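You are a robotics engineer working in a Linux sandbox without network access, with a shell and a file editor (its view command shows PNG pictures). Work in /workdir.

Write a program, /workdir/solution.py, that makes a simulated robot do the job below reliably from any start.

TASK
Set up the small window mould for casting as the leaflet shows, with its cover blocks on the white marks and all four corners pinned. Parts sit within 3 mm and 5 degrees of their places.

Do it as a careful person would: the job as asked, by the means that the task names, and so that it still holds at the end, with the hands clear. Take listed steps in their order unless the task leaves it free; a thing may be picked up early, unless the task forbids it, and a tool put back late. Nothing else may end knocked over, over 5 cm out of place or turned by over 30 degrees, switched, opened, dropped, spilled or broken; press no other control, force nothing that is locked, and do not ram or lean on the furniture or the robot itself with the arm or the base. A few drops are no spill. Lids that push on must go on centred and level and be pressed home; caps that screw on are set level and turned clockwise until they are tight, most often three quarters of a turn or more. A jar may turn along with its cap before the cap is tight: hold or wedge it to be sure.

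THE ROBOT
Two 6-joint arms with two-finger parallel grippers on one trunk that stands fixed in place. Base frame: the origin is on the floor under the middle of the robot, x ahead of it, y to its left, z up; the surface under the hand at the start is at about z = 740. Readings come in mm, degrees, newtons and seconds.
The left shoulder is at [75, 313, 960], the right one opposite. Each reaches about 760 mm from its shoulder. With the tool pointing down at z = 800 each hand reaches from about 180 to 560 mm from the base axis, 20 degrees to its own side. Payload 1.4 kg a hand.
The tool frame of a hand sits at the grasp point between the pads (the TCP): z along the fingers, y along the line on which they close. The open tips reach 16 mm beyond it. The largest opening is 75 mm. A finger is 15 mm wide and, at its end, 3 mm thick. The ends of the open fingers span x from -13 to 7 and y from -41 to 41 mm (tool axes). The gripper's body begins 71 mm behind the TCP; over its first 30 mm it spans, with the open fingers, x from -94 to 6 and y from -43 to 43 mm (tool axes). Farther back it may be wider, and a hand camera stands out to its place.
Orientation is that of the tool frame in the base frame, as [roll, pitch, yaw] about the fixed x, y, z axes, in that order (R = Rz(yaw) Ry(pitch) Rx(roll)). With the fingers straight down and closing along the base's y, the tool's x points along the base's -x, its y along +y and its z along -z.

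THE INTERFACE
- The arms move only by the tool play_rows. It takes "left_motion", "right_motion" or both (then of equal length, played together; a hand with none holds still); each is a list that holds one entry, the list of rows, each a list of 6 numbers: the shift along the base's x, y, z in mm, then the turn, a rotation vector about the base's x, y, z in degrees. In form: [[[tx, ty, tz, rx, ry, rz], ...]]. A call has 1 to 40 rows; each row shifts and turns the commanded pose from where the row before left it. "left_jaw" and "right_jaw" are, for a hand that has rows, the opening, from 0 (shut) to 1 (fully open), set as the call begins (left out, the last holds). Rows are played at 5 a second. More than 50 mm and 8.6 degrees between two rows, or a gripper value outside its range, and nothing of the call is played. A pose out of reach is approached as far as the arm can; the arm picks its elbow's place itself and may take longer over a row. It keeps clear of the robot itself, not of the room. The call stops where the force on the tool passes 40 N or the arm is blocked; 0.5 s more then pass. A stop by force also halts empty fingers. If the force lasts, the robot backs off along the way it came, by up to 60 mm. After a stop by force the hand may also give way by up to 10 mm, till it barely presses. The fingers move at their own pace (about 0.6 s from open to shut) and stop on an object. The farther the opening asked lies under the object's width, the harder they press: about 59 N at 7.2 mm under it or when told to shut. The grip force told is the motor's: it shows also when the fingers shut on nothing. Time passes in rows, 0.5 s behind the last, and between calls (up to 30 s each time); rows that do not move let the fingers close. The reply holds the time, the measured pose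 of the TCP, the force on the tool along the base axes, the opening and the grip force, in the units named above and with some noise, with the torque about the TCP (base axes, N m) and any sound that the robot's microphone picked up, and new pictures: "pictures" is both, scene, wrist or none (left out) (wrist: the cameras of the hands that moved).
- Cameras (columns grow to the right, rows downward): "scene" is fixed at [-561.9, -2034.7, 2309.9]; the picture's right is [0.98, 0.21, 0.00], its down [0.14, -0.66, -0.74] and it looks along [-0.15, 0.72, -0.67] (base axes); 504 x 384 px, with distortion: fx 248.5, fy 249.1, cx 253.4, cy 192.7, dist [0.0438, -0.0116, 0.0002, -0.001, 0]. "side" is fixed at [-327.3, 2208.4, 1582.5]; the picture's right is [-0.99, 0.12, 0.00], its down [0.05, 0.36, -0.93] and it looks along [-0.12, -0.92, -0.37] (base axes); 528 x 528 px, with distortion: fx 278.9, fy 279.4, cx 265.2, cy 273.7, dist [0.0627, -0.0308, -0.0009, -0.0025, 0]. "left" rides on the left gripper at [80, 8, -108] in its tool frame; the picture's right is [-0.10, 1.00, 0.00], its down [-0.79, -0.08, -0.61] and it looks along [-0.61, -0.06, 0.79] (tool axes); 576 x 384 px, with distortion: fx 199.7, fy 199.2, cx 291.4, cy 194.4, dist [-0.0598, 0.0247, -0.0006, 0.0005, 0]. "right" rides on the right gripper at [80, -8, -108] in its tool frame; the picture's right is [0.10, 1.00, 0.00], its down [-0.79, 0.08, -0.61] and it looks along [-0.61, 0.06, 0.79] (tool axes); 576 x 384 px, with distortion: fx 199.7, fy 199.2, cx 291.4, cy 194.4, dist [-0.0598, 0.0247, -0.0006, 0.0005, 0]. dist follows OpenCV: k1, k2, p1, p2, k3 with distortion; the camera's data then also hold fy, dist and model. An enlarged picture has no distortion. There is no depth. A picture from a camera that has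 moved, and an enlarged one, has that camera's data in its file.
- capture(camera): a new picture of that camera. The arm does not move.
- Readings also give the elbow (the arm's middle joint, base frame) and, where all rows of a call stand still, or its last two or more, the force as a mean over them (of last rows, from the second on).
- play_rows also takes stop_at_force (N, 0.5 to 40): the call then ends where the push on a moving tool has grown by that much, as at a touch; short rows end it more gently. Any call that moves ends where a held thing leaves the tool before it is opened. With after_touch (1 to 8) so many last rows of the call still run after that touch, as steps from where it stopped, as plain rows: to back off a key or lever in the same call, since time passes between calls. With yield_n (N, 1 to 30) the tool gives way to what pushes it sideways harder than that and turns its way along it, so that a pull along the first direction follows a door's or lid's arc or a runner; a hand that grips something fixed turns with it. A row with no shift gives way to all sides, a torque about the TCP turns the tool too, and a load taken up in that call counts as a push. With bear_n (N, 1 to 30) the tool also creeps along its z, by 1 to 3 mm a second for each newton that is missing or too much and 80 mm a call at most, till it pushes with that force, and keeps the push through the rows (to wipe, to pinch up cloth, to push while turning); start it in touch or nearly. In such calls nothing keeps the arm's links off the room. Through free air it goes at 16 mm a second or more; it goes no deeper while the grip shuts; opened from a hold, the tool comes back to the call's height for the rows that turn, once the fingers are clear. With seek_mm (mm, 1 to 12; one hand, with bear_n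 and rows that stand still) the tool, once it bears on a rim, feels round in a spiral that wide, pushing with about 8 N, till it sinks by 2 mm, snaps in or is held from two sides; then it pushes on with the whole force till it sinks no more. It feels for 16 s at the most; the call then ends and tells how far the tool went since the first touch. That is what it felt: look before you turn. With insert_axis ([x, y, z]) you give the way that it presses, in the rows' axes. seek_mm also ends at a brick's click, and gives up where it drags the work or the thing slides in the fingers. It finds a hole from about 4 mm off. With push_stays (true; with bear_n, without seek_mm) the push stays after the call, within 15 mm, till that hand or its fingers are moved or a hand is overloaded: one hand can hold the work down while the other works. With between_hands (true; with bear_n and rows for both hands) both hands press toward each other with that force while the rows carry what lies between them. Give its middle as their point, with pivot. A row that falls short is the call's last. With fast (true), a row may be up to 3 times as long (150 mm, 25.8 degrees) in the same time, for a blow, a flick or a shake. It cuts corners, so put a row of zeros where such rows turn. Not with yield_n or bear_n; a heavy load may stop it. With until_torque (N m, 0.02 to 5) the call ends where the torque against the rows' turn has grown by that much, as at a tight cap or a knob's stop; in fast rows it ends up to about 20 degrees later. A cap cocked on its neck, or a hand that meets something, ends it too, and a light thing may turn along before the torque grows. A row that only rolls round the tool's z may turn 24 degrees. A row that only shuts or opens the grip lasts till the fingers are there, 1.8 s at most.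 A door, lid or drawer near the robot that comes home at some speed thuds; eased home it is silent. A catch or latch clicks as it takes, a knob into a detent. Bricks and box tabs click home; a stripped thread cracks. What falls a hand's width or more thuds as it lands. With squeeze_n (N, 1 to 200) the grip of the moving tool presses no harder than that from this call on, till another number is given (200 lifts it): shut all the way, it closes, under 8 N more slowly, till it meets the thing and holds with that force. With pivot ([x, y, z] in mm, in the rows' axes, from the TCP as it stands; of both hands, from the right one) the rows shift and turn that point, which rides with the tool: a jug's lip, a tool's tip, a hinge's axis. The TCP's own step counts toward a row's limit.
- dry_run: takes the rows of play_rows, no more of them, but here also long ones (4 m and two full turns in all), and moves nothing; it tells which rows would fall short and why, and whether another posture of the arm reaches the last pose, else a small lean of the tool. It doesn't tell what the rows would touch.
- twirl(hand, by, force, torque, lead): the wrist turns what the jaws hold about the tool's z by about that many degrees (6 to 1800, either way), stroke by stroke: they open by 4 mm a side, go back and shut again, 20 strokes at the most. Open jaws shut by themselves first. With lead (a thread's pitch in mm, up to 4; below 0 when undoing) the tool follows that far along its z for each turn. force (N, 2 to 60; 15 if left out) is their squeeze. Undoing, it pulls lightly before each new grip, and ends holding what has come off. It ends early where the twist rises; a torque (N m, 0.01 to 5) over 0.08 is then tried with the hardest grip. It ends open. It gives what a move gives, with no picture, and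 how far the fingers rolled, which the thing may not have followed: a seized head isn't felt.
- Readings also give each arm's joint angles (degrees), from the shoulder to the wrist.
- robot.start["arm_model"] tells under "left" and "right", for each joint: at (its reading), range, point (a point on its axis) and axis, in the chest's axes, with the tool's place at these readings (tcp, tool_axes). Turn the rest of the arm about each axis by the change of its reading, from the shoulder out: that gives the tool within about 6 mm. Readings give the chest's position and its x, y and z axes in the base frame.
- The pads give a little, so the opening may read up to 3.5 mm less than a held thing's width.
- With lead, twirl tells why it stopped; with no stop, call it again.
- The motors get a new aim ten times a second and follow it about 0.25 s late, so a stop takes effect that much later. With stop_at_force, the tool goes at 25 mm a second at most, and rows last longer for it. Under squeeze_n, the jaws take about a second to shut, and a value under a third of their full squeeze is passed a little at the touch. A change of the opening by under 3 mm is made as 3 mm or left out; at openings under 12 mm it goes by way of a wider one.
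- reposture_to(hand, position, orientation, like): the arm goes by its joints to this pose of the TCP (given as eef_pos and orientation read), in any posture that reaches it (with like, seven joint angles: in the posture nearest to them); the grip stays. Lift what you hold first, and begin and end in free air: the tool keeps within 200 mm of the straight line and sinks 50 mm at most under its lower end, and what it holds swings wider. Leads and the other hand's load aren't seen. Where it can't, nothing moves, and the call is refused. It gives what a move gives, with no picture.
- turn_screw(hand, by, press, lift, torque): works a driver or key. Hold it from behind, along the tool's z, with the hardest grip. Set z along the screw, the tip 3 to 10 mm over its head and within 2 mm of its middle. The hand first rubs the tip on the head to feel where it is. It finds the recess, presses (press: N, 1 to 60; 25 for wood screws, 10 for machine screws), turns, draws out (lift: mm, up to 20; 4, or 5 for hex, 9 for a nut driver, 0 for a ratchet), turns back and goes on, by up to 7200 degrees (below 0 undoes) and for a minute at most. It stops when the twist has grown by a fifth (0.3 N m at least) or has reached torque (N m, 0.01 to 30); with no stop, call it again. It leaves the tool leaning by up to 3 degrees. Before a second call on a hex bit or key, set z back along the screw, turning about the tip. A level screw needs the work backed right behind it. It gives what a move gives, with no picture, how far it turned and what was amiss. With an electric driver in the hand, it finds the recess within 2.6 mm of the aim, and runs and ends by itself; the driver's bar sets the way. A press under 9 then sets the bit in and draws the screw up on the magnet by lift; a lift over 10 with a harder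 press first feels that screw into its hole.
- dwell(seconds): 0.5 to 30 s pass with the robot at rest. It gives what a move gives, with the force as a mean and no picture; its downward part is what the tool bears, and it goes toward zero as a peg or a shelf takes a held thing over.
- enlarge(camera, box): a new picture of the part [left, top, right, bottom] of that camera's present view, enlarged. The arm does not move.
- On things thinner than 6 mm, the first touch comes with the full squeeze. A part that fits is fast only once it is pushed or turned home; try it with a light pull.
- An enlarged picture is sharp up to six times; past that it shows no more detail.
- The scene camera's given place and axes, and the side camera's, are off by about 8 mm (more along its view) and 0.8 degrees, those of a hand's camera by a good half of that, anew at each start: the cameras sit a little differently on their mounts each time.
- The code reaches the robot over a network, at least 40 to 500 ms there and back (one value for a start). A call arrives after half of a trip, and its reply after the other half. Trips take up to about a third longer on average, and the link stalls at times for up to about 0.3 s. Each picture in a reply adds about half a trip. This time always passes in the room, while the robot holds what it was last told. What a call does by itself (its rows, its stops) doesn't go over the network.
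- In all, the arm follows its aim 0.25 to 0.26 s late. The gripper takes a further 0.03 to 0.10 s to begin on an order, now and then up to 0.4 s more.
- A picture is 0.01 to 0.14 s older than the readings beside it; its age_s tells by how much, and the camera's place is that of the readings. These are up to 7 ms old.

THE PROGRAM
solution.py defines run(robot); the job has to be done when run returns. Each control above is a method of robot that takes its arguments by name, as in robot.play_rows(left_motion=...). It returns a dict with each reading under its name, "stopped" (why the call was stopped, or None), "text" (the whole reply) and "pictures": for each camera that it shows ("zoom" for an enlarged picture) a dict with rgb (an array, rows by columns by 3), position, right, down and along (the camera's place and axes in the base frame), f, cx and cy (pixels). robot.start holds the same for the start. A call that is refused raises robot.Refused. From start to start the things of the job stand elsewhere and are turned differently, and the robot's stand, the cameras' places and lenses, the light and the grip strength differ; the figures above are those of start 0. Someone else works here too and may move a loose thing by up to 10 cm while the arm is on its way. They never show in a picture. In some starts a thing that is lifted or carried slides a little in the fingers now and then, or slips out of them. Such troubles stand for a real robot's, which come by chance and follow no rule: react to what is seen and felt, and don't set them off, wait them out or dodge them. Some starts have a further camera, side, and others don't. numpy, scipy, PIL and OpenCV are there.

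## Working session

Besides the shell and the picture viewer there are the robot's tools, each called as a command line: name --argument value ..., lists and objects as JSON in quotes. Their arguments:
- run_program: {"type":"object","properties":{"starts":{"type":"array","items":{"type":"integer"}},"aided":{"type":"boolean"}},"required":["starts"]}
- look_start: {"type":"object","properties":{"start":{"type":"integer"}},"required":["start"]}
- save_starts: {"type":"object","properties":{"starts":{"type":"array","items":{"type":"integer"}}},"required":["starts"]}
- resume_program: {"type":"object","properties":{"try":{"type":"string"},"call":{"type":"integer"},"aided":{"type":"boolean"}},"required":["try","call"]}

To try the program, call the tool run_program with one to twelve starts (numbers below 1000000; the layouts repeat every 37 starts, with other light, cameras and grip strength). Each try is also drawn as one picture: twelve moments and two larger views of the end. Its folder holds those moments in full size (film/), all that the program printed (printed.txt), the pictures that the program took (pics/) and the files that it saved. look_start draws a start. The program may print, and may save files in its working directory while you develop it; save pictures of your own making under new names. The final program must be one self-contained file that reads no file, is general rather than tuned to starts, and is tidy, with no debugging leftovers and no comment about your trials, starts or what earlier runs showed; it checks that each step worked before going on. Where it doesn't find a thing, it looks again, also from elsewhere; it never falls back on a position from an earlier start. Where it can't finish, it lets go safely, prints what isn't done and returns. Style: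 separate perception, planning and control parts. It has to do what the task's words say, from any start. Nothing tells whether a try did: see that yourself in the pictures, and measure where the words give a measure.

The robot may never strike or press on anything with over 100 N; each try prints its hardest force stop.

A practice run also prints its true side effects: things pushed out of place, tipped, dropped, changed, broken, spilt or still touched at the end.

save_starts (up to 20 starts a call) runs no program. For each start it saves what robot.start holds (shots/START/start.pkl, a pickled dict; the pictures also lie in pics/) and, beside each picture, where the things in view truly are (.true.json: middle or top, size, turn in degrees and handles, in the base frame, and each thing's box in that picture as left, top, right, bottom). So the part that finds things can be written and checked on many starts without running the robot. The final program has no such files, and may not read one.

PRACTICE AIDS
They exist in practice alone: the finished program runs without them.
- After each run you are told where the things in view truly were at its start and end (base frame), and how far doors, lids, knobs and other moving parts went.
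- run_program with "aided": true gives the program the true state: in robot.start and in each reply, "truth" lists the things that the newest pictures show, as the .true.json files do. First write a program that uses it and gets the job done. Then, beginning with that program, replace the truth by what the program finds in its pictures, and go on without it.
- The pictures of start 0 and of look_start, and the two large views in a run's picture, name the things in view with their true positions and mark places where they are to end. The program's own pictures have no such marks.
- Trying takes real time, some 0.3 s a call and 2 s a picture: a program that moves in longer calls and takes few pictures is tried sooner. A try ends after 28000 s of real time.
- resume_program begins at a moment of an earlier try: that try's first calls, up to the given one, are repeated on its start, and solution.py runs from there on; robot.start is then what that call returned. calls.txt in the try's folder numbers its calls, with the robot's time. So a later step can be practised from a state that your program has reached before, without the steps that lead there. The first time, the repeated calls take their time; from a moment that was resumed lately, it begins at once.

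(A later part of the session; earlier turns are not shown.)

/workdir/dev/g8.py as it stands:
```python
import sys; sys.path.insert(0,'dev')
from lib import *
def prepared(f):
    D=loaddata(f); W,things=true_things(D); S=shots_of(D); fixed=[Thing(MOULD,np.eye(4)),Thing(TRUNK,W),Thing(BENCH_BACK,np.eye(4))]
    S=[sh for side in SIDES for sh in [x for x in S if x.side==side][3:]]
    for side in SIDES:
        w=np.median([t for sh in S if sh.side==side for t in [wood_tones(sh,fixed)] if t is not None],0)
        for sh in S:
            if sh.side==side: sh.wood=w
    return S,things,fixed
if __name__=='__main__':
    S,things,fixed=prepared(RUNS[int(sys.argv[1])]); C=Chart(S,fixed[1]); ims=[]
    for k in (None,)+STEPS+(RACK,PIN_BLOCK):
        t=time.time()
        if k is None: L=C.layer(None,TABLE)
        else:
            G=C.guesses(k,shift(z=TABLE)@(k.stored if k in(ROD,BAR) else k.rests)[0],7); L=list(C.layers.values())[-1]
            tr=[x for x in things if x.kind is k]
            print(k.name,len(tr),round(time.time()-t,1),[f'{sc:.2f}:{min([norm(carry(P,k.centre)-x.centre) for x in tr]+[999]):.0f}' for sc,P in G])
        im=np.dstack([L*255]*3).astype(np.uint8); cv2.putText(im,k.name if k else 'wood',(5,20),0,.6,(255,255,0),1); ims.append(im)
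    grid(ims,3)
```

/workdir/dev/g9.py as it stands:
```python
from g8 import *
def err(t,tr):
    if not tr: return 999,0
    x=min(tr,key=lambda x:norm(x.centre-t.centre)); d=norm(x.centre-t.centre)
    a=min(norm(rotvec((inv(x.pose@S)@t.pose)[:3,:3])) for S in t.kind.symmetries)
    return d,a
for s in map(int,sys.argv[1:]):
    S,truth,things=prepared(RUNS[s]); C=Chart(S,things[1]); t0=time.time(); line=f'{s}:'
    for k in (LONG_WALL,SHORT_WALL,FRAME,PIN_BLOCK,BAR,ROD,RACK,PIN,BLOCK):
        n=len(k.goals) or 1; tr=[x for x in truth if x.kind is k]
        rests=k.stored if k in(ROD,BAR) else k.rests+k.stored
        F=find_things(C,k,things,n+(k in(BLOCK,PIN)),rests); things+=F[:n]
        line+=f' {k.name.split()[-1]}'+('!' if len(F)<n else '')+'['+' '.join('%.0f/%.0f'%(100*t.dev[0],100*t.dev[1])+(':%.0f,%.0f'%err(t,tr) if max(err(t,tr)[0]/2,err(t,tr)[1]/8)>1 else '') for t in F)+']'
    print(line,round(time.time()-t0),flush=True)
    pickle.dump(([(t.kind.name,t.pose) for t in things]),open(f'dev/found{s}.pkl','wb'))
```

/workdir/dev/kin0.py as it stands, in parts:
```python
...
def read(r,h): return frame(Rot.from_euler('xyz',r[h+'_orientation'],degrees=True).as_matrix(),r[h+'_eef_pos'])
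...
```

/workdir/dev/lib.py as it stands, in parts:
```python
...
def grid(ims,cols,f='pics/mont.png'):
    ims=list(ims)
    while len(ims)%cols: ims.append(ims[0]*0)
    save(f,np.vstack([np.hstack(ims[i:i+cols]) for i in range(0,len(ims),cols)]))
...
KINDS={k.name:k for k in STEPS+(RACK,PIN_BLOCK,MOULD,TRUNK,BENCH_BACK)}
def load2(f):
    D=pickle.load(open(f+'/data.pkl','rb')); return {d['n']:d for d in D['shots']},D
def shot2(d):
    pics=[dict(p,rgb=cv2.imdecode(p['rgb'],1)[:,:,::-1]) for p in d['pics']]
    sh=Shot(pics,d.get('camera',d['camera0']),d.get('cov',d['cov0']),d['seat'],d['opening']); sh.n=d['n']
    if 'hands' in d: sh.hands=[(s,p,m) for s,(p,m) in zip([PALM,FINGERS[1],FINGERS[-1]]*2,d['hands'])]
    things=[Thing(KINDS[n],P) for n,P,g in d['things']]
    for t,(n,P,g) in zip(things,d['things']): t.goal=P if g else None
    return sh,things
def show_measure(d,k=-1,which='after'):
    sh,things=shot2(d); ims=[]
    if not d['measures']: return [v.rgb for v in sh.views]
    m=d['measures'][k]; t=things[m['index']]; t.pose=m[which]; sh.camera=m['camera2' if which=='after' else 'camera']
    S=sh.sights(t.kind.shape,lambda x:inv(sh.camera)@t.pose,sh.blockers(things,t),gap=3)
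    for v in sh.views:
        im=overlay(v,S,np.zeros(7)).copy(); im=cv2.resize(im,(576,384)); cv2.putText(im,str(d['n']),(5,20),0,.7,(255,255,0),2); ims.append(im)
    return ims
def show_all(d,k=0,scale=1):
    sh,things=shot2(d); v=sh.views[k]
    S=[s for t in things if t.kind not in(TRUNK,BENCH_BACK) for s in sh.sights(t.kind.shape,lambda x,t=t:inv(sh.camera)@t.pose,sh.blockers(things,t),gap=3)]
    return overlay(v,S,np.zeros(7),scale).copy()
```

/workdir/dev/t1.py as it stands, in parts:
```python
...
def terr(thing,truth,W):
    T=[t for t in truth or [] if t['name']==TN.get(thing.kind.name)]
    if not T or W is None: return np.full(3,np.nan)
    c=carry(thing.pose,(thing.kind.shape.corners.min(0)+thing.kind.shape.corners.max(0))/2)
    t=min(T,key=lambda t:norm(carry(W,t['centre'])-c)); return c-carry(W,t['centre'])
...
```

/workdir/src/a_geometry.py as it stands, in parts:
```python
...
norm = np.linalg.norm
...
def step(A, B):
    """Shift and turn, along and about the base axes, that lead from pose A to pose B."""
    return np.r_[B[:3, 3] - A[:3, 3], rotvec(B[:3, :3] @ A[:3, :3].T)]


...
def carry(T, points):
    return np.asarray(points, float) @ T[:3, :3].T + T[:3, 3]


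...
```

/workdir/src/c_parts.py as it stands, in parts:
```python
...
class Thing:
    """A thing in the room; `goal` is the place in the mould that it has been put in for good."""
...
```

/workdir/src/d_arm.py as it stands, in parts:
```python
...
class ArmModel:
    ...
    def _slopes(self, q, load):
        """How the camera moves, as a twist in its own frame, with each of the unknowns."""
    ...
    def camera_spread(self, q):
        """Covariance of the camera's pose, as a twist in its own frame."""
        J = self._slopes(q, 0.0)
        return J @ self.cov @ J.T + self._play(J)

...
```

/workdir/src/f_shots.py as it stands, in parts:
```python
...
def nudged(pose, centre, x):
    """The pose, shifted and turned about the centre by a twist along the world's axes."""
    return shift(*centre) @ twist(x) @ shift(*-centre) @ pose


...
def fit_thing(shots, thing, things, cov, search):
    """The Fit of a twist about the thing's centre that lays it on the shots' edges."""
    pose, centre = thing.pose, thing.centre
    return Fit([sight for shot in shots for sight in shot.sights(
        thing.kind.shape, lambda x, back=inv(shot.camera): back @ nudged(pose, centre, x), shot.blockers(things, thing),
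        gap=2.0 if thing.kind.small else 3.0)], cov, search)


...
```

```bash
cd /workdir && export OMP_NUM_THREADS=1 && (python dev/g9.py 0 2 3 4 5 6 > /tmp/a.txt 2>&1 & python dev/g9.py 7 8 9 10 11 12 > /tmp/b.txt 2>&1; wait); cat /tmp/a.txt /tmp/b.txt
cat > /tmp/cmp.py <<'E'
import glob,numpy as np
def load(d):
    g={}
    for f in sorted(glob.glob(d+'/*.py'))[:4]: exec(open(f).read(),g)
    return g
A,B=load('src'),load('dev/src_032')
q=np.array([[10,30,80,20,100,30.],[-40,50,60,-20,70,-50]])
print(np.abs(A['gravity_torques'](q,A['LINK_MASSES'])-B['gravity_torques'](q,B['LINK_MASSES'])).max())
for s in ('left','right'):
    a,b=A['ArmModel'](s,A['flat'](80,8,-108,90)),B['ArmModel'](s,A['flat'](80,8,-108,90))
    print(np.abs(a._slopes(q,0.)-b._slopes(q,0.)).max(),np.abs(a.camera_spread(q[0])-b.camera_spread(q[0])).max())
E
python /tmp/cmp.py
```

```text
0: wall[92/50 81/54] wall[96/62 88/60] frame[86/62:2,1] block[93/60] bar[98/90 89/89 87/89 84/89] rod[95/78:3,0 92/78:4,0] rest[84/58] pin[85/85 81/85 79/84:2,3 70/85:3,1] block[83/94:2,0 83/86 73/92 69/90] 57
2: wall[88/60 93/47] wall[96/60 77/57] frame[86/61:3,0] block[91/68:999,0] bar[90/89 87/90:2,0 87/88:3,0 86/88:3,0] rod![93/71:3,0] rest[72/57:999,0] pin[84/86 78/83:478,33 78/78:425,157 69/89:207,25] block[94/87 87/89 86/88 76/91] 49
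3: wall[92/57 93/50] wall[89/65 73/65] frame[84/49] block[94/49:999,0] bar[98/89 96/90:2,1 95/91:3,1 92/89:2,1] rod[90/78 83/78] rest[71/58:999,0] pin[99/73:79,93 93/80 84/89:109,94 80/88] block[90/85 84/89 84/87 76/91 60/67:206,14] 51
4: wall[79/53:3,0 74/51:2,0] wall[94/66 74/63:2,0] frame[88/57] block[80/64] bar[84/86 85/83 82/87 81/87:2,0] rod[98/75:5,0 95/72:15,0] rest[80/57] pin[92/90:2,2 85/94:3,2 80/92:3,1 79/88] block[94/93 90/90 89/89 89/89] 51
5: wall[90/55 78/57] wall[82/69 73/64] frame[88/60] block[92/72:999,0] bar[99/88 96/87 93/86:3,0 93/87:2,0] rod[96/74:6,0 89/77:3,0] rest[66/57:999,0] pin[84/85 74/85:2,1 69/74:4,2 63/87:66,0] block[81/86 80/85 67/87 69/78:5,0] 55
6: wall[88/51 85/57] wall[97/68 97/65] frame[93/63] block[90/59:999,0] bar[86/88:3,1 84/86:3,0 78/88:3,0 74/88:5,0] rod[88/74:5,1 88/74:3,1] rest[66/57:999,0] pin[93/81 89/89 79/82:2,5 74/86:6,2] block[84/88:3,0 79/95:3,7 84/82 72/89:2,0] 52
7: wall[93/53 92/42] wall[96/56 81/59] frame[72/61:2,0] block[93/72] bar[84/83:7,0 82/86:3,0 77/79:6,0 66/90:6,0] rod[91/69:3,0 88/66:2,0] rest[70/52] pin[87/92:3,1 89/84:3,3 83/90 85/84] block[89/90 88/87 80/88 64/94 59/68:292,28] 58
8: wall[95/52 89/43] wall[68/57 63/62] frame[86/57] block[85/70] bar[100/89:4,1 91/87:15,0 82/90 84/87] rod[96/75 93/81] rest[64/60] pin[82/92 85/85 85/81 74/74:1,12] block[82/95 82/91 79/92 70/93 56/69:181,53] 48
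9: wall[94/58 67/48] wall[90/66 86/64] frame[83/58] block[85/59] bar[97/84 79/87 79/85 75/88] rod[97/68:5,0 92/65:22,0] rest[77/60] pin[89/95 85/89 83/88:2,2 78/89] block[86/94 85/89:3,0 80/86:4,1 69/87] 51
10: wall[93/55 79/47:3,0] wall[95/64 91/58] frame[89/58] block[64/70] bar[98/88:2,1 94/88:2,0 87/88 87/89] rod[99/74:3,0 97/76] rest[64/51] pin[80/84:3,1 79/86:7,1 76/89 71/84] block[87/91 87/90 73/88 72/90] 48
11: wall[95/52:2,0 84/48] wall[86/64:3,1 85/65] frame[79/56] block[86/53] bar[82/87 82/87 80/86 65/77:268,9] rod[98/78 93/79] rest[77/58] pin[97/80 89/87 76/87 74/84] block[79/96 78/93 83/79:3,0 76/83:2,0] 52
12: wall[76/54 70/48] wall[94/61 75/60] frame[92/59] block[92/75] bar[89/77:3,1 83/87:6,1 82/87:5,0 78/89:4,0] rod[95/77:2,1 91/77] rest[74/55] pin[91/89 79/98 80/89 81/87] block[92/88 82/86 79/88 78/91:2,0] 53
3.552713678800501e-15
0.021364474356746932 0.0021152297690605337
0.021242208466706103 0.0021482062225004483
```

```bash
cd /workdir && export OMP_NUM_THREADS=1 && (B=1 python dev/t1.py runs/028_start17 > /tmp/a.txt 2>&1 & B=1 python dev/t1.py runs/032_start9 > /tmp/b.txt 2>&1; wait); cut -c1-170 /tmp/a.txt | head -30; cut -c1-170 /tmp/b.txt | head -30; cat dev/g8.py | head -30
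```

```text
168 block H n235 sup0.97 before [-0.6 -0.2 -0.9] new [0.5 0.3 1.6] turn [ 0.9 -0.7 -0.2] sig [0.2 0.1 0.4] 
258 block H n286 sup0.78 before [1.2 0.2 0.9] new [-7.3  2.3 11.1] turn [0.3 7.7 0.2] sig [0.2 0.  0.3] 
268 block H n192 sup0.87 before [-9.8  1.9 10. ] new [ 1.  -0.4 -0.8] turn [0.2 0.1 0.1] sig [0.4 0.2 0.5] 
281 d rod   n530 sup0.95 before [-1.  -1.3  0. ] new [ 0.9 -0.4  0. ] turn [ 0.   0.  -0.2] sig [0.9 0.7 0.3] [-0.5  0.3 -0.   0.5]
285 d rod   n143 sup0.97 before [-6.5  1.2  0. ] new [-4.4 -0.5  0. ] turn [-0.  -0.  -0.4] sig [2.5 0.8 0.3] [ 5.  17.2]
311 d rod   n385 sup0.95 before [ 2.5 -2.   0.5] new [ 0.6 -0.1  0. ] turn [-0.2  0.   0.3] sig [1.  1.2 1.4] [0.5 0.4]
315 d rod   n381 sup0.87 before [ 1.9 -0.8 -2. ] new [ 1.4 -0.5 -1.2] turn [-0.2  0.1 -0.1] sig [0.4 0.3 0.6] [-0.8  0.3]
349 d rod   n411 sup0.96 before [-0.5  0.   0.5] new [ 0.3 -0.5  0.5] turn [-0.  -0.   0.1] sig [0.1 0.6 1.5] [-0.5  0.4  0.5  0.3]
354 d rod   n384 sup0.96 before [-0.6  2.3 -5. ] new [ 2.1 -2.  -5. ] turn [ 0.  -0.  -0.2] sig [0.1 1.2 0.3] [1.  0.4]
392 d rod   n153 sup1.00 before [-0.3  0.5 -0. ] new [ 0.7  0.8 -0. ] turn [-0.  -0.   0.4] sig [0.1 3.  0.3] []
414 d rod   n468 sup0.91 before [-0.5  1.   0.5] new [-0.   0.1  0.5] turn [-0.3  0.   0.6] sig [0.4 0.6 1.5] [-0.2  0.5  0.5  0.3]
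419 d rod   n409 sup0.97 before [ 1.7  2.3 -6.9] new [ 0.   2.4 -6.9] turn [-0.  -0.   0.1] sig [0.1 3.  0.3] []
446 d rod   n466 sup0.92 before [-2.5 -5.   0.5] new [ 0.2 -0.2  0.5] turn [-0.   0.  -0.3] sig [0.1 0.5 1.5] [-0.2  0.5  0.5  0.3]
451 d rod   n431 sup0.92 before [-0.3 -5.6 -3.5] new [-0.7 -2.8 -3.4] turn [ 0.  -0.  -0.1] sig [0.1 1.8 0.3] [ 3.2  0.3 -0.8  0.4]
478 d rod   n457 sup0.93 before [-2.5 -7.   0.5] new [-0.  -0.5  0.3] turn [ 0.1 -0.  -0.1] sig [0.  0.6 1.5] [-0.8  0.5 -0.   0.3]
483 d rod   n385 sup0.88 before [-0.6 -4.8 -5.7] new [ 1.4 -4.8 -5.7] turn [ 0. -0. -0.] sig [0.1 3.  0.3] []
508 d rod   n521 sup0.83 before [-0. -1.  6.] new [ 0.8 -0.5  6. ] turn [0.  0.  0.1] sig [0.1 2.3 0.3] [-2.5  0.3  4.2  0.4]
513 d rod   n153 sup1.00 before [ 1.  -2.7  6. ] new [-1.5 -2.8  6. ] turn [ 0.  -0.   0.2] sig [0.2 3.  0.3] []
532 d rod   n526 sup0.91 before [ 0.7 -1.5  6. ] new [ 0.3 -1.3  6. ] turn [-0.  -0.  -0.1] sig [0.  2.3 0.3] [-4.   0.4  3.2  0.3]
537 d rod   n164 sup0.98 before [-0.4  1.8  5.9] new [-0.7  2.   5.9] turn [-0. -0.  0.] sig [0.1 3.  0.3] []
555 d rod   n523 sup0.90 before [-0.8  0.9  6. ] new [ 0.2 -0.5  6. ] turn [-0.   0.  -0.2] sig [0.  2.3 0.3] [-5.2  0.4  1.5  0.4]
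560 d rod   n165 sup0.96 before [-0.5  0.8  6.1] new [-1.8  0.8  6. ] turn [-0.  -0.   0.1] sig [0.2 3.  0.3] []
577 d rod   n535 sup0.83 before [ 0.2 -2.6  6. ] new [-1.3 -1.9  6. ] turn [-0. -0.  0.] sig [0.1 2.3 0.3] [-2.5  0.4  4.8  0.4]
581 d rod   n165 sup0.93 before [-1.5 -4.   5.9] new [-1.7 -3.6  5.9] turn [-0.  -0.   0.1] sig [0.2 3.  0.3] []
598 d rod   n522 sup0.81 before [-0.1 -4.1  6. ] new [-1.2 -2.9  6. ] turn [-0.  -0.   0.3] sig [0.1 2.3 0.3] [-2.   0.4  5.   0.3]
603 d rod   n153 sup1.00 before [-1.5 -4.7  6.1] new [-1.5 -4.8  6.1] turn [ 0.  -0.  -0.1] sig [0.2 3.  0.3] []
622 d rod   n537 sup0.91 before [-0.1 -3.8  6. ] new [ 0.6 -2.7  6. ] turn [-0.  0. -0.] sig [0.  2.2 0.3] [-2.   0.4  4.5  0.4]
626 d rod   n153 sup1.00 before [-0.1 -5.   6.2] new [-1.2 -5.1  6.2] turn [ 0.  -0.  -0.1] sig [0.2 3.  0.3] []
645 d rod   n513 sup0.84 before [ 0.7 -2.7  6. ] new [-1.2 -2.1  6. ] turn [ 0.  -0.   0.1] sig [0.1 2.4 0.3] [-2.8  0.4  4.8  0.4]
649 d rod   n150 sup0.98 before [-1.6 -4.8  6. ] new [-0.  -8.5  6. ] turn [ 0.  -0.  -0.1] sig [0.1 2.1 0.3] [-3.  8.]
132  wall   n1623 sup0.69 before [ 9.7 -7.9  0. ] new [ 0.8 -9.  -0.2] turn [-0.  -0.2  0.2] sig [0.2 0.3 0.2] 
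141  wall   n394 sup0.69 before [0.5 0.5 0.5] new [0.4 0.2 0.5] turn [-0.  -0.2  0.2] sig [0.2 0.5 0.3] 
150  wall H n306 sup0.88 before [-0.  -0.6  2. ] new [ 0.2 -0.8 -0.2] turn [0.6 0.3 0.5] sig [0.2 0.9 1.7] 
276 r pin H n128 sup0.86 before [-0.2 -0.2  1.5] new [ 1.6 -0.2 -0.3] turn [ 0.1 -0.6  0.4] sig [1.2 0.1 0.9] 
299 r pin H n149 sup0.84 before [-0.6  0.3  0.1] new [-0.7  3.  -3.2] turn [2.1 0.1 0.1] sig [0.1 0.8 0.9] 
324 r pin H n244 sup0.84 before [0.1 0.3 1.1] new [ 0.1 -1.4  1.5] turn [-1.4  0.  -0.2] sig [0.1 0.7 0.5] 
347 r pin H n191 sup0.95 before [  97.1 -119.4   79.2] new [  98.1 -120.8   78.1] turn [-0.5 -1.7  0. ] sig [0.2 0.8 0.2] 
357 r pin   n144 sup0.89 before [  96.7 -118.9   37.4] new [  97.  -118.9   37.4] turn [-1.2 -0.1 -0.5] sig [0.3 1.7 0.4] 
375 r pin H n114 sup0.85 before [-397.5 -522.3   83.2] new [-397.7 -522.3   82.1] turn [ 0.1  2.3 -0.1] sig [0.7 0.1 1.6] 
387 r pin   n120 sup0.93 before [-398.3 -522.9   42.4] new [-398.4 -523.    42.1] turn [-0.6  1.1 -0.1] sig [0.6 0.1 1.4] 
403 r pin H n142 sup0.92 before [-1.   0.  -0.6] new [ 0.7  1.4 -1.8] turn [ 2.5 -3.2 -0. ] sig [0.6 0.7 1. ] 
428 r pin H n149 sup0.89 before [ 0.7 -0.4  1.4] new [ 5.1 -0.  -4. ] turn [ 0.1 -2.6  1.1] sig [0.9 0.1 0.9] 
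436 r pin   n234 sup0.33 before [ 9.4 -1.7  0. ] new [10.4 -2.   0. ] turn [-0.   0.  -4.2] sig [0.3 0.1 0.3] 
460 r pin H n88 sup0.86 before [ 0.  -1.9  2.7] new [ 0.2 -0.4 -1.3] turn [-1.5 -0.9 -0.1] sig [0.1 0.8 2.2] 
463 r pin   n162 sup0.39 before [-0.7  1.6 -7.6] new [-0.8  1.  -6. ] turn [ 0.1 -0.3  0.2] sig [0.1 0.1 0.2] 
25.90271282196045
import sys; sys.path.insert(0,'dev')
from lib import *
def prepared(f):
    D=loaddata(f); W,things=true_things(D); S=shots_of(D); fixed=[Thing(MOULD,np.eye(4)),Thing(TRUNK,W),Thing(BENCH_BACK,np.eye(4))]
    S=[sh for side in SIDES for sh in [x for x in S if x.side==side][3:]]
    for side in SIDES:
        w=np.median([t for sh in S if sh.side==side for t in [wood_tones(sh,fixed)] if t is not None],0)
        for sh in S:
            if sh.side==side: sh.wood=w
    return S,things,fixed
if __name__=='__main__':
    S,things,fixed=prepared(RUNS[int(sys.argv[1])]); C=Chart(S,fixed[1]); ims=[]
    for k in (None,)+STEPS+(RACK,PIN_BLOCK):
        t=time.time()
        if k is None: L=C.layer(None,TABLE)
        else:
            G=C.guesses(k,shift(z=TABLE)@(k.stored if k in(ROD,BAR) else k.rests)[0],7); L=list(C.layers.values())[-1]
            tr=[x for x in things if x.kind is k]
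            print(k.name,len(tr),round(time.time()-t,1),[f'{sc:.2f}:{min([norm(carry(P,k.centre)-x.centre) for x in tr]+[999]):.0f}' for sc,P in G])
        im=np.dstack([L*255]*3).astype(np.uint8); cv2.putText(im,k.name if k else 'wood',(5,20),0,.6,(255,255,0),1); ims.append(im)
    grid(ims,3)
```

```bash
cd /workdir && export OMP_NUM_THREADS=1 && cat > /tmp/v.py <<'E'
import sys; sys.path.insert(0,'dev')
from lib import *
S,D=load2('runs/028_start17')
d=S[258]
ims=show_measure(d,0,'before')[1:]+show_measure(d,0,'after')[1:]
sh,things=shot2(d); ims.append(cv2.resize(sh.views[1].rgb,(576,384)))
ims.append(sh.views[0].rgb)
grid(ims,2)
m=d['measures'][0]; t=things[m['index']]
for share in (0.1,1):
    t.pose=m['before']; sh.camera=m['camera']
    fit=fit_thing([sh],t,things,share*m['cov'],True); print(fit.x,fit.support,fit.score,fit.count)
E
python /tmp/v.py
```

```text
[ 0.25  0.51 -0.96 -0.21 -0.17 -0.1 ] 0.5981308411214953 27.138416561249453 214
[-7.29  2.06  8.59  0.44  6.4   0.15] 0.6748971193415638 40.967146514532956 243
```

View /workdir/pics/mont.png

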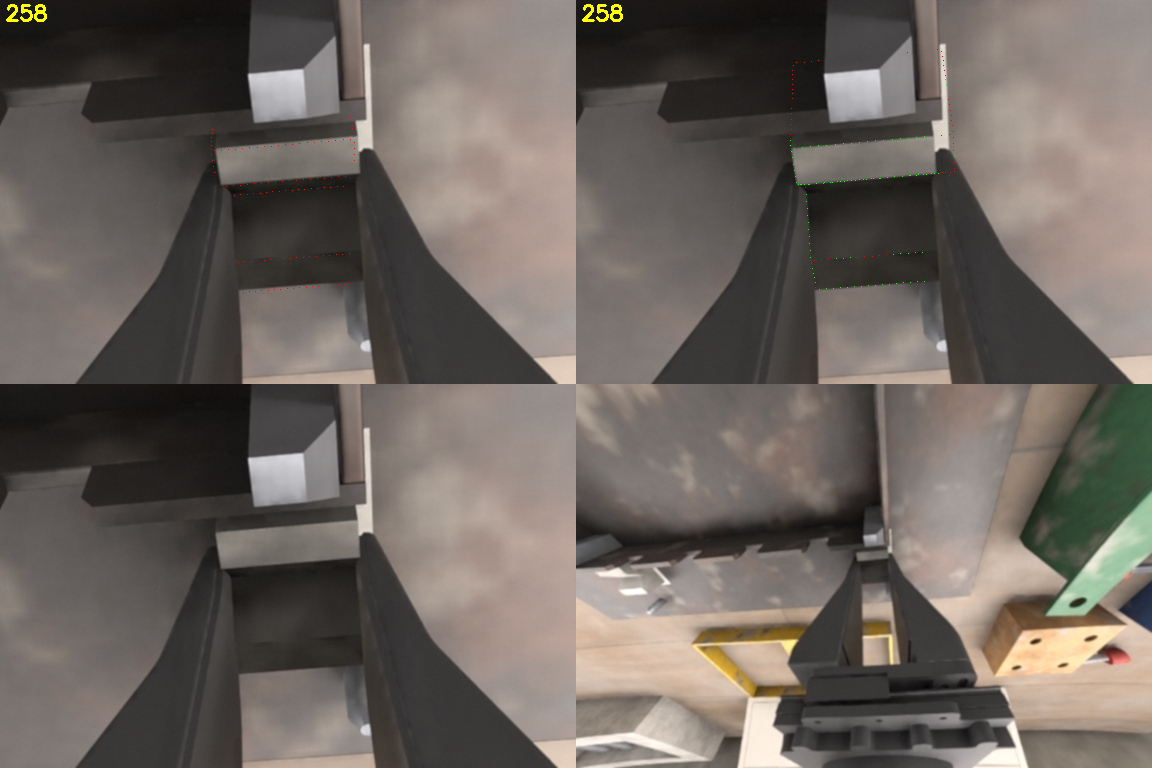

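```bash
cd /workdir && export OMP_NUM_THREADS=1 && cat > /tmp/v.py <<'E'
import sys; sys.path.insert(0,'dev')
from lib import *
S,D=load2('runs/028_start17')
d=S[258]
sh,things=shot2(d)
m=d['measures'][0]; t=things[m['index']]
for share in (0.1,.2,.3,.5,1):
    t.pose=m['before']; sh.camera=m['camera']
    for s,search in ((share,True),(.1,False)):
        fit=fit_thing([sh],t,things,s*m['cov'],search); t.pose=nudged(t.pose,t.centre,fit.x)
    print(share,step(m['before'],t.pose),fit.support,fit.score,fit.count)
print(np.sqrt(np.diag(m['cov'])))
E
python /tmp/v.py; grep -n -A12 "MOVE 24\|MOVE 25" runs/028_start17/log.txt | cut -c1-200 | head -30
```

```text
0.1 [ 0.43  0.49 -1.15 -0.2  -0.26 -0.08] 0.5887850467289719 26.87532738742857 214
0.2 [-1.93  0.48 -1.5  -0.24  5.58 -0.14] 0.6074766355140186 34.98925686753345 214
0.3 [-1.92  0.49 -1.51 -0.22  5.58 -0.12] 0.6074766355140186 35.00331631628714 214
0.5 [-6.71  0.2   5.65  0.12  7.13  0.11] 0.7043478260869566 44.7185593360166 230
1 [-9.55  2.2  10.05  0.3   7.66  0.21] 0.7762237762237763 67.40014332038274 286
[4.01 1.01 3.01 1.51 4.01 1.51]
113:MOVE 244 cover block left risk4.3 [17.  1.] lean0 -> [ 92. 100.] lean0 goal grip[-0.5  0.  14.5] askew0
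114-    settle 247 x1 [ 0.4 -0.   1.  -0.1  0.2  0. ]
115-    look 249 l fix[ 0.4 -0.1  0.1 -0.1 -0.  -0. ]
116-      measure n360 sup0.95 sc147 d[-0.1  0.6  0.5 -0.1 -0.1  0. ] sig[0.1 0.1 0.1] cam[-0. -0. -0.] err[0.3 0.4 1.5] yaw0 tilt0
117-    settle 250 x1 [ 1.3  0.1 -0.3  0.  -0.1 -0. ]
118-  picked 253 opening 19.5
119-    settle 256 x2 [ 0.3  0.4  1.6 -0.   0.   0. ]
120-    look 258 l fix[ 0.   0.4  1.3 -0.1 -0.2 -0.1]
121-      measure n324 sup0.64 sc50 d[-9.3  2.3 11.2  0.1  8.   0.1] sig[0.1 0.  0.2] cam[0. 0. 0.] err[-8.   2.5 12.2] yaw0 tilt0
122-    settle 259 x1 [-0.2  0.3 -0.1  0.  -0.   0.1]
123-    settle 264 x4 [-2.4  0.7 -7.4  0.1  0.5  0.2]
124-  lower 264 False [ 2.4 -0.7  8.4 -0.1 -0.5 -0.2]
125-    settle 266 x1 [ 0.7  0.5 -0.2  0.  -0.1 -0. ]
```

```bash
cd /workdir && export OMP_NUM_THREADS=1 && cat > dev/t2.py <<'E'
# first in-hand measure after each pick: error before (prior) and after, from the logs' truth
import sys; sys.path.insert(0,'dev')
from lib import *
exec(open('dev/t1.py').read().split("np.set_printoptions")[0].split("from lib import *")[1])
np.set_printoptions(precision=1)
rows=collections.defaultdict(list)
for run in sys.argv[1:]:
    try: S,D=load2(run)
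    except Exception as e: continue
    was=False
    for n,d in S.items():
        if d.get('held') and not was and d.get('measures'):
            m=d['measures'][0]; t=Thing(KINDS[d['things'][m['index']][0]],m['before']); e0=terr(t,d['truth'],D['world']); t.pose=m['after']; e1=terr(t,d['truth'],D['world'])
            if norm(e0)<40: rows[t.kind.name].append((run[5:],n,e0,e1,step(m['before'],m['after'])[3:]))
        if d.get('held') : was=True
        elif d.get('measures') and d['measures'][0]['cov'][2,2]<1: was=False
for k,R in rows.items():
    E0,E1=np.array([r[2] for r in R]),np.array([r[3] for r in R])
    print(k,len(R),'prior median',np.median(np.abs(E0),0),'p90',np.percentile(np.abs(E0),90,0),'after',np.median(np.abs(E1),0),np.percentile(np.abs(E1),90,0))
    for r in R:
        if norm(r[2])>4: print('   ',*r)
E
python dev/t2.py runs/02[5-9]* runs/03*
```

```text
cover block 29 prior median [0.6 0.3 1.9] p90 [2.1 0.9 3.4] after [0.6 0.3 0.6] [ 7.8  0.9 10. ]
    026_start12 193 [2.9 2.7 7.4] [-1.   2.5  3.2] [-0.1  6.   0.6]
    028_start22 206 [-0.3 -0.3  4.1] [-0.4 -0.3  0.1] [ 0.4  0.3 -0.4]
    028_start23 211 [-4.8  0.2 -1.8] [-1.3  0.3  0.4] [ 0.1  0.1 -0. ]
ribbed rod 13 prior median [0.2 3.  2. ] p90 [1.  7.4 6. ] after [0.5 4.6 2.9] [ 1.   7.9 11.2]
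    028_start17 292 [-0.4 -7.6 -1.2] [-0.5 -7.6 -5.4] [ 9.  -0.2 -0.5]
    028_start17 366 [ 0.9  2.6 -4.4] [ 0.8  2.5 -2.9] [0.9 0.  0.3]
    028_start17 430 [ 0.3  6.8 -3.9] [ 0.1  6.7 -2.5] [1.6 0.  0.4]
    028_start17 463 [ 1.8 -3.9 -4.6] [ 0.7 -3.9 -1.8] [-0.3  0.1  0.2]
    028_start17 656 [ 0.1 -6.7  6.3] [ 0.2 -4.8  0.3] [14.3 -0.3 -0.3]
    028_start17 692 [-1.  -8.1  0.4] [-0.4 -8.  -0.4] [ 3.7 -0.   0.8]
    028_start26 252 [-0.2 -4.9 -7.4] [ -1.1  -8.5 -16.7] [-12.2  -0.4   1.4]
grille bar 2 prior median [16.4  0.2  3.7] p90 [28.7  0.4  5.2] after [14.3  1.1  8.9] [24.7  1.3  9.5]
    028_start17 776 [-31.8   0.   -5.5] [-27.3   1.4  -9.6] [-0.2 -7.1 -0.6]
core frame 4 prior median [1.5 0.4 4.1] p90 [3.9 1.2 5.5] after [0.4 0.2 0.1] [0.7 0.9 0.6]
    032_start0 94 [-4.9 -0.8  5.7] [-0.4 -0.2  0.8] [-0.   0.9 -0.1]
    032_start4 92 [-1.5 -1.4  5. ] [ 0.8 -1.2  0.1] [ 0.4  1.2 -0.2]
long wall 10 prior median [0.5 0.9 1.9] p90 [1.1 4.4 2.5] after [0.3 0.7 1.1] [0.6 4.5 2. ]
    032_start6 121 [ -1.1 -25.6   2.2] [ -0.6 -25.    0.7] [-1.9  0.4 -0.1]
short wall 6 prior median [0.4 0.5 1.5] p90 [1.2 0.9 3.3] after [0.6 0.5 0.6] [1.6 0.9 1.3]
    032_start0 258 [-0.8  0.7  4.5] [-1.6  0.6  0.7] [ 0.1  2.4 -0.1]
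corner pin 30 prior median [0.4 0.8 1.7] p90 [1.1 2.1 3.4] after [0.7 1.4 5.6] [1.7 3.9 7. ]
    032_start0 350 [ 0.9 -1.6 -3.7] [ 1.1 -1.2 -5.9] [4.5 2.2 0.1]
    032_start0 396 [ 0.2  1.7 -4.2] [-0.1  1.7 -7. ] [-0.7  0.7  0. ]
    032_start0 519 [-0.1  1.1 -4.2] [-0.1 -3.2 -7. ] [ 0.3 -0.2 -0.4]
```

```bash
cd /workdir && sed -n '/^MOVE/,$p' runs/032_start6/log.txt | cut -c1-170 | sed -n 14,52p; grep -n -B9 -A6 "look 463" runs/032_start9/log.txt | cut -c1-170
```

```text
  CHECK 103 off [-0.1  0.  -0.3] [0.3 0.3]
STATE 103 cpu 245
    look 108 l free
      measure n1285 sup0.94 sc105 d[0.5 0.6 0.1 0.2 0.1 0. ] sig[1.1 1.2 0.3] cam[-0.2 -0.8 -1.2] err[0.8 0.3 0.1] yaw0 tilt0
MOVE 108 long wall left risk4.5 [190. 468.] lean30 -> [166. -85.] lean30 stage grip[10.5  4.2 21.1] askew0
    settle 111 x1 [ 1.2  0.2  1.   0.1 -0.2 -0. ]
    look 112 l free
    settle 113 x1 [ 0.3  0.5  0.4 -0.1 -0.  -0.1]
  picked 116 opening 3.0
    settle 120 x2 [-1.7  1.7  0.4  0.3  0.2  0. ]
    look 121 l fix[-0.  -0.4  2.4  0.  -0.2  0.1]
      measure n182 sup0.97 sc-0 d[ 0.4  0.4 -1.4 -1.9  0.4 -0.1] sig[0.1 3.7 1.9] cam[-0.  0. -0.] err[ -0.6 -25.    0.7] yaw-0 tilt2
    settle 124 x3 [ 0.4 -0.   0.5 -0.1 -0.2  0.2]
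  lower 127 True [-2.3  0.4 -0.2  0.5  0.2  0. ]
    look 133 l fix[ 0.   0.8  0.2 -0.1  0.1 -0. ]
      measure n1596 sup0.64 sc-49 d[-0.8  2.  -0.1  0.  -0.1  0.3] sig[0.1 0.3 0.2] cam[-0. -0.  0.] err[  1.  -25.2  -0.1] yaw0 tilt0
  CHECK 133 off [-0.8  2.  -0.1] [2.2 0.3]
STATE 133 cpu 272
    look 138 r fix[-1.1  0.7  0.9  0.2 -0.   0. ]
      measure n1878 sup0.91 sc130 d[-0.3 25.1  0.   0.1 -0.   0. ] sig[0.1 0.3 0.2] cam[-0. -0.  0.] err[ 0.7 -0.1 -0.1] yaw0 tilt0
MOVE 138 long wall right risk5.3 [165. -58.] lean0 -> [-118.    0.] lean0 goal grip[-0.5  4.2 24. ] askew0
    settle 141 x1 [ 2.1 -0.3  1.1  0.2 -0.5 -0.2]
    look 142 r fix[ 0.5  0.7  0.7  0.  -0.2 -0. ]
      measure n402 sup0.90 sc2 d[-0.4 -0.1  0.  -0.   0.2 -0. ] sig[0.2 0.8 0.3] cam[-0.  0. -0.] err[ 0.4 -0.2 -0. ] yaw0 tilt0
    settle 143 x1 [-0.7 -0.1  1.  -0.   0.2  0.1]
  picked 146 opening 3.0
    settle 149 x1 [-0.6  0.1 -0.4 -0.   0.  -0. ]
    look 150 r fix[ 0.1  0.5  0.8 -0.1 -0.  -0.1]
      measure n289 sup0.99 sc-0 d[-0.   0.1 -1.4  1.2  0.1 -0.3] sig[0.2 4.  1.4] cam[ 0. -0. -0.] err[ 0.4 -0.2  1.8] yaw-0 tilt0
    look 154 l fix[ 1.3  1.2  1.8  0.4 -0.3  0. ]
      measure n765 sup0.87 sc44 d[-0.1  0.2 -1.5 -0.8 -0.   0. ] sig[0.1 0.5 0.5] cam[-0.   0.1  0.2] err[0.3 0.1 0.3] yaw-0 tilt0
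    settle 157 x2 [-0.1  0.2 -0.2  0.1  0.1  0.1]
  lower 160 True [ 0.4  1.2 -0.6  0.2  0.1  0.1]
    look 166 r fix[-0.1 -0.5  0.3 -0.1 -0.2 -0. ]
      measure n1716 sup0.90 sc135 d[ 0.7  1.8  0.3 -0.5  0.2  0.3] sig[0.1 0.2 0.2] cam[-0. -0. -0.] err[-0.5  0.8  0.3] yaw0 tilt0
  CHECK 166 off [-0.5  1.8  0.3] [1.9 0.6]
STATE 166 cpu 296
    look 171 l free
      measure n1684 sup0.03 sc-111 d[  14.9   13.1   -0.    -0.1    0.2 -178.4] sig[1.1 1.2 0.3] cam[0.  0.  0.5] err[129.2  87.    0.1] yaw-12 tilt0
237-MOVE 446 corner pin right risk6.4 [14. 53.] lean38 -> [ 128. -164.] lean52 goal grip[-5.6  0.  18.7] askew0
238-    settle 450 x1 [-0.2  0.9  0.  -0.   0.1 -0. ]
239-    look 452 r fix[ 0.7 -0.4  1.   0.1 -0.1 -0.1]
240-      measure n59 sup0.95 sc24 d[-1.2 -0.2  0.1  0.  -1.3  0.2] sig[0.8 0.1 0.3] cam[-0. -0. -0.] err[-1.3 -0.4  0.3] yaw-89 tilt91
241-    settle 453 x1 [ 0.3  0.4  0.1  0.1 -0.1  0.1]
242-  picked 456 opening 16.1
243-    settle 458 x1 [ 1.3  0.3 -0.1  0.2  0.  -0.1]
244-    look 460 r fix[-0.5 -1.6 -0.2  0.1  0.1 -0.1]
245-      measure n92 sup0.83 sc30 d[  0.2   3.8 -10.3  -1.7  -0.4  -0.1] sig[0.1 0.4 1.2] cam[-0. -0.  0.] err[ 0.3  1.6 -7.4] yaw46 tilt2
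246:    look 463 l fix[ 0.9  0.5  0.3 -0.  -0.1  0.1]
247-      measure n172 sup0.24 sc-13 d[ 0.2  0.3 -0.6  0.1 -0.  -0.1] sig[0.1 0.1 0.2] cam[-0.2 -0.2 -0.1] err[-0.4  1.9 -8. ] yaw46 tilt2
248-a corner pin is not where it was
249-RECOVER 463 [(None, False, 26.8), ('corner pin', False, 16.1)]
250-SHORTROW 465 right hand out of reach, approached as far as the arm can: row 27 (row 27: the arm would meet the other arm; short by 10.0 mm and 1.0 degrees) [('right',
251-the right arm stopped: it does not get any farther
252-RECOVER 465 [(None, False, 26.8), ('corner pin', True, 16.3)]
```

```bash
cd /workdir && export OMP_NUM_THREADS=1 && cat > /tmp/v.py <<'E'
import sys; sys.path.insert(0,'dev')
from lib import *
S,D=load2('runs/032_start6')
for n in S:
    if 90<n<140: print(n,S[n]['side'],[(carry(D['world'],t['centre']).round(1).tolist(),t['yaw'],t['tilt']) for t in S[n]['truth'] if t['name']=='long mould wall'])
grid([show_all(S[n]) for n in (108,112)],2)
E
python /tmp/v.py
```

```text
93 right [([50.0, 391.0, 20.0], 4.0, 0), ([166.0, 480.0, 20.0], -10.0, 0)]
103 right [([50.0, 391.0, 20.0], 4.0, 0), ([166.0, 480.0, 20.0], -10.0, 0)]
108 left [([50.0, 391.0, 20.0], 4.0, 0), ([166.0, 480.0, 20.0], -10.0, 0)]
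112 left [([50.0, 391.0, 20.0], 4.0, 0), ([166.0, 480.0, 20.0], -10.0, 0)]
121 left [([50.0, 391.0, 20.0], 4.0, 0), ([176.0, -63.0, 28.0], -90.0, 2)]
133 left [([50.0, 391.0, 20.0], 4.0, 0), ([172.0, -58.0, 20.0], -90.0, 0)]
138 right [([50.0, 391.0, 20.0], 4.0, 0), ([172.0, -58.0, 20.0], -90.0, 0)]
```

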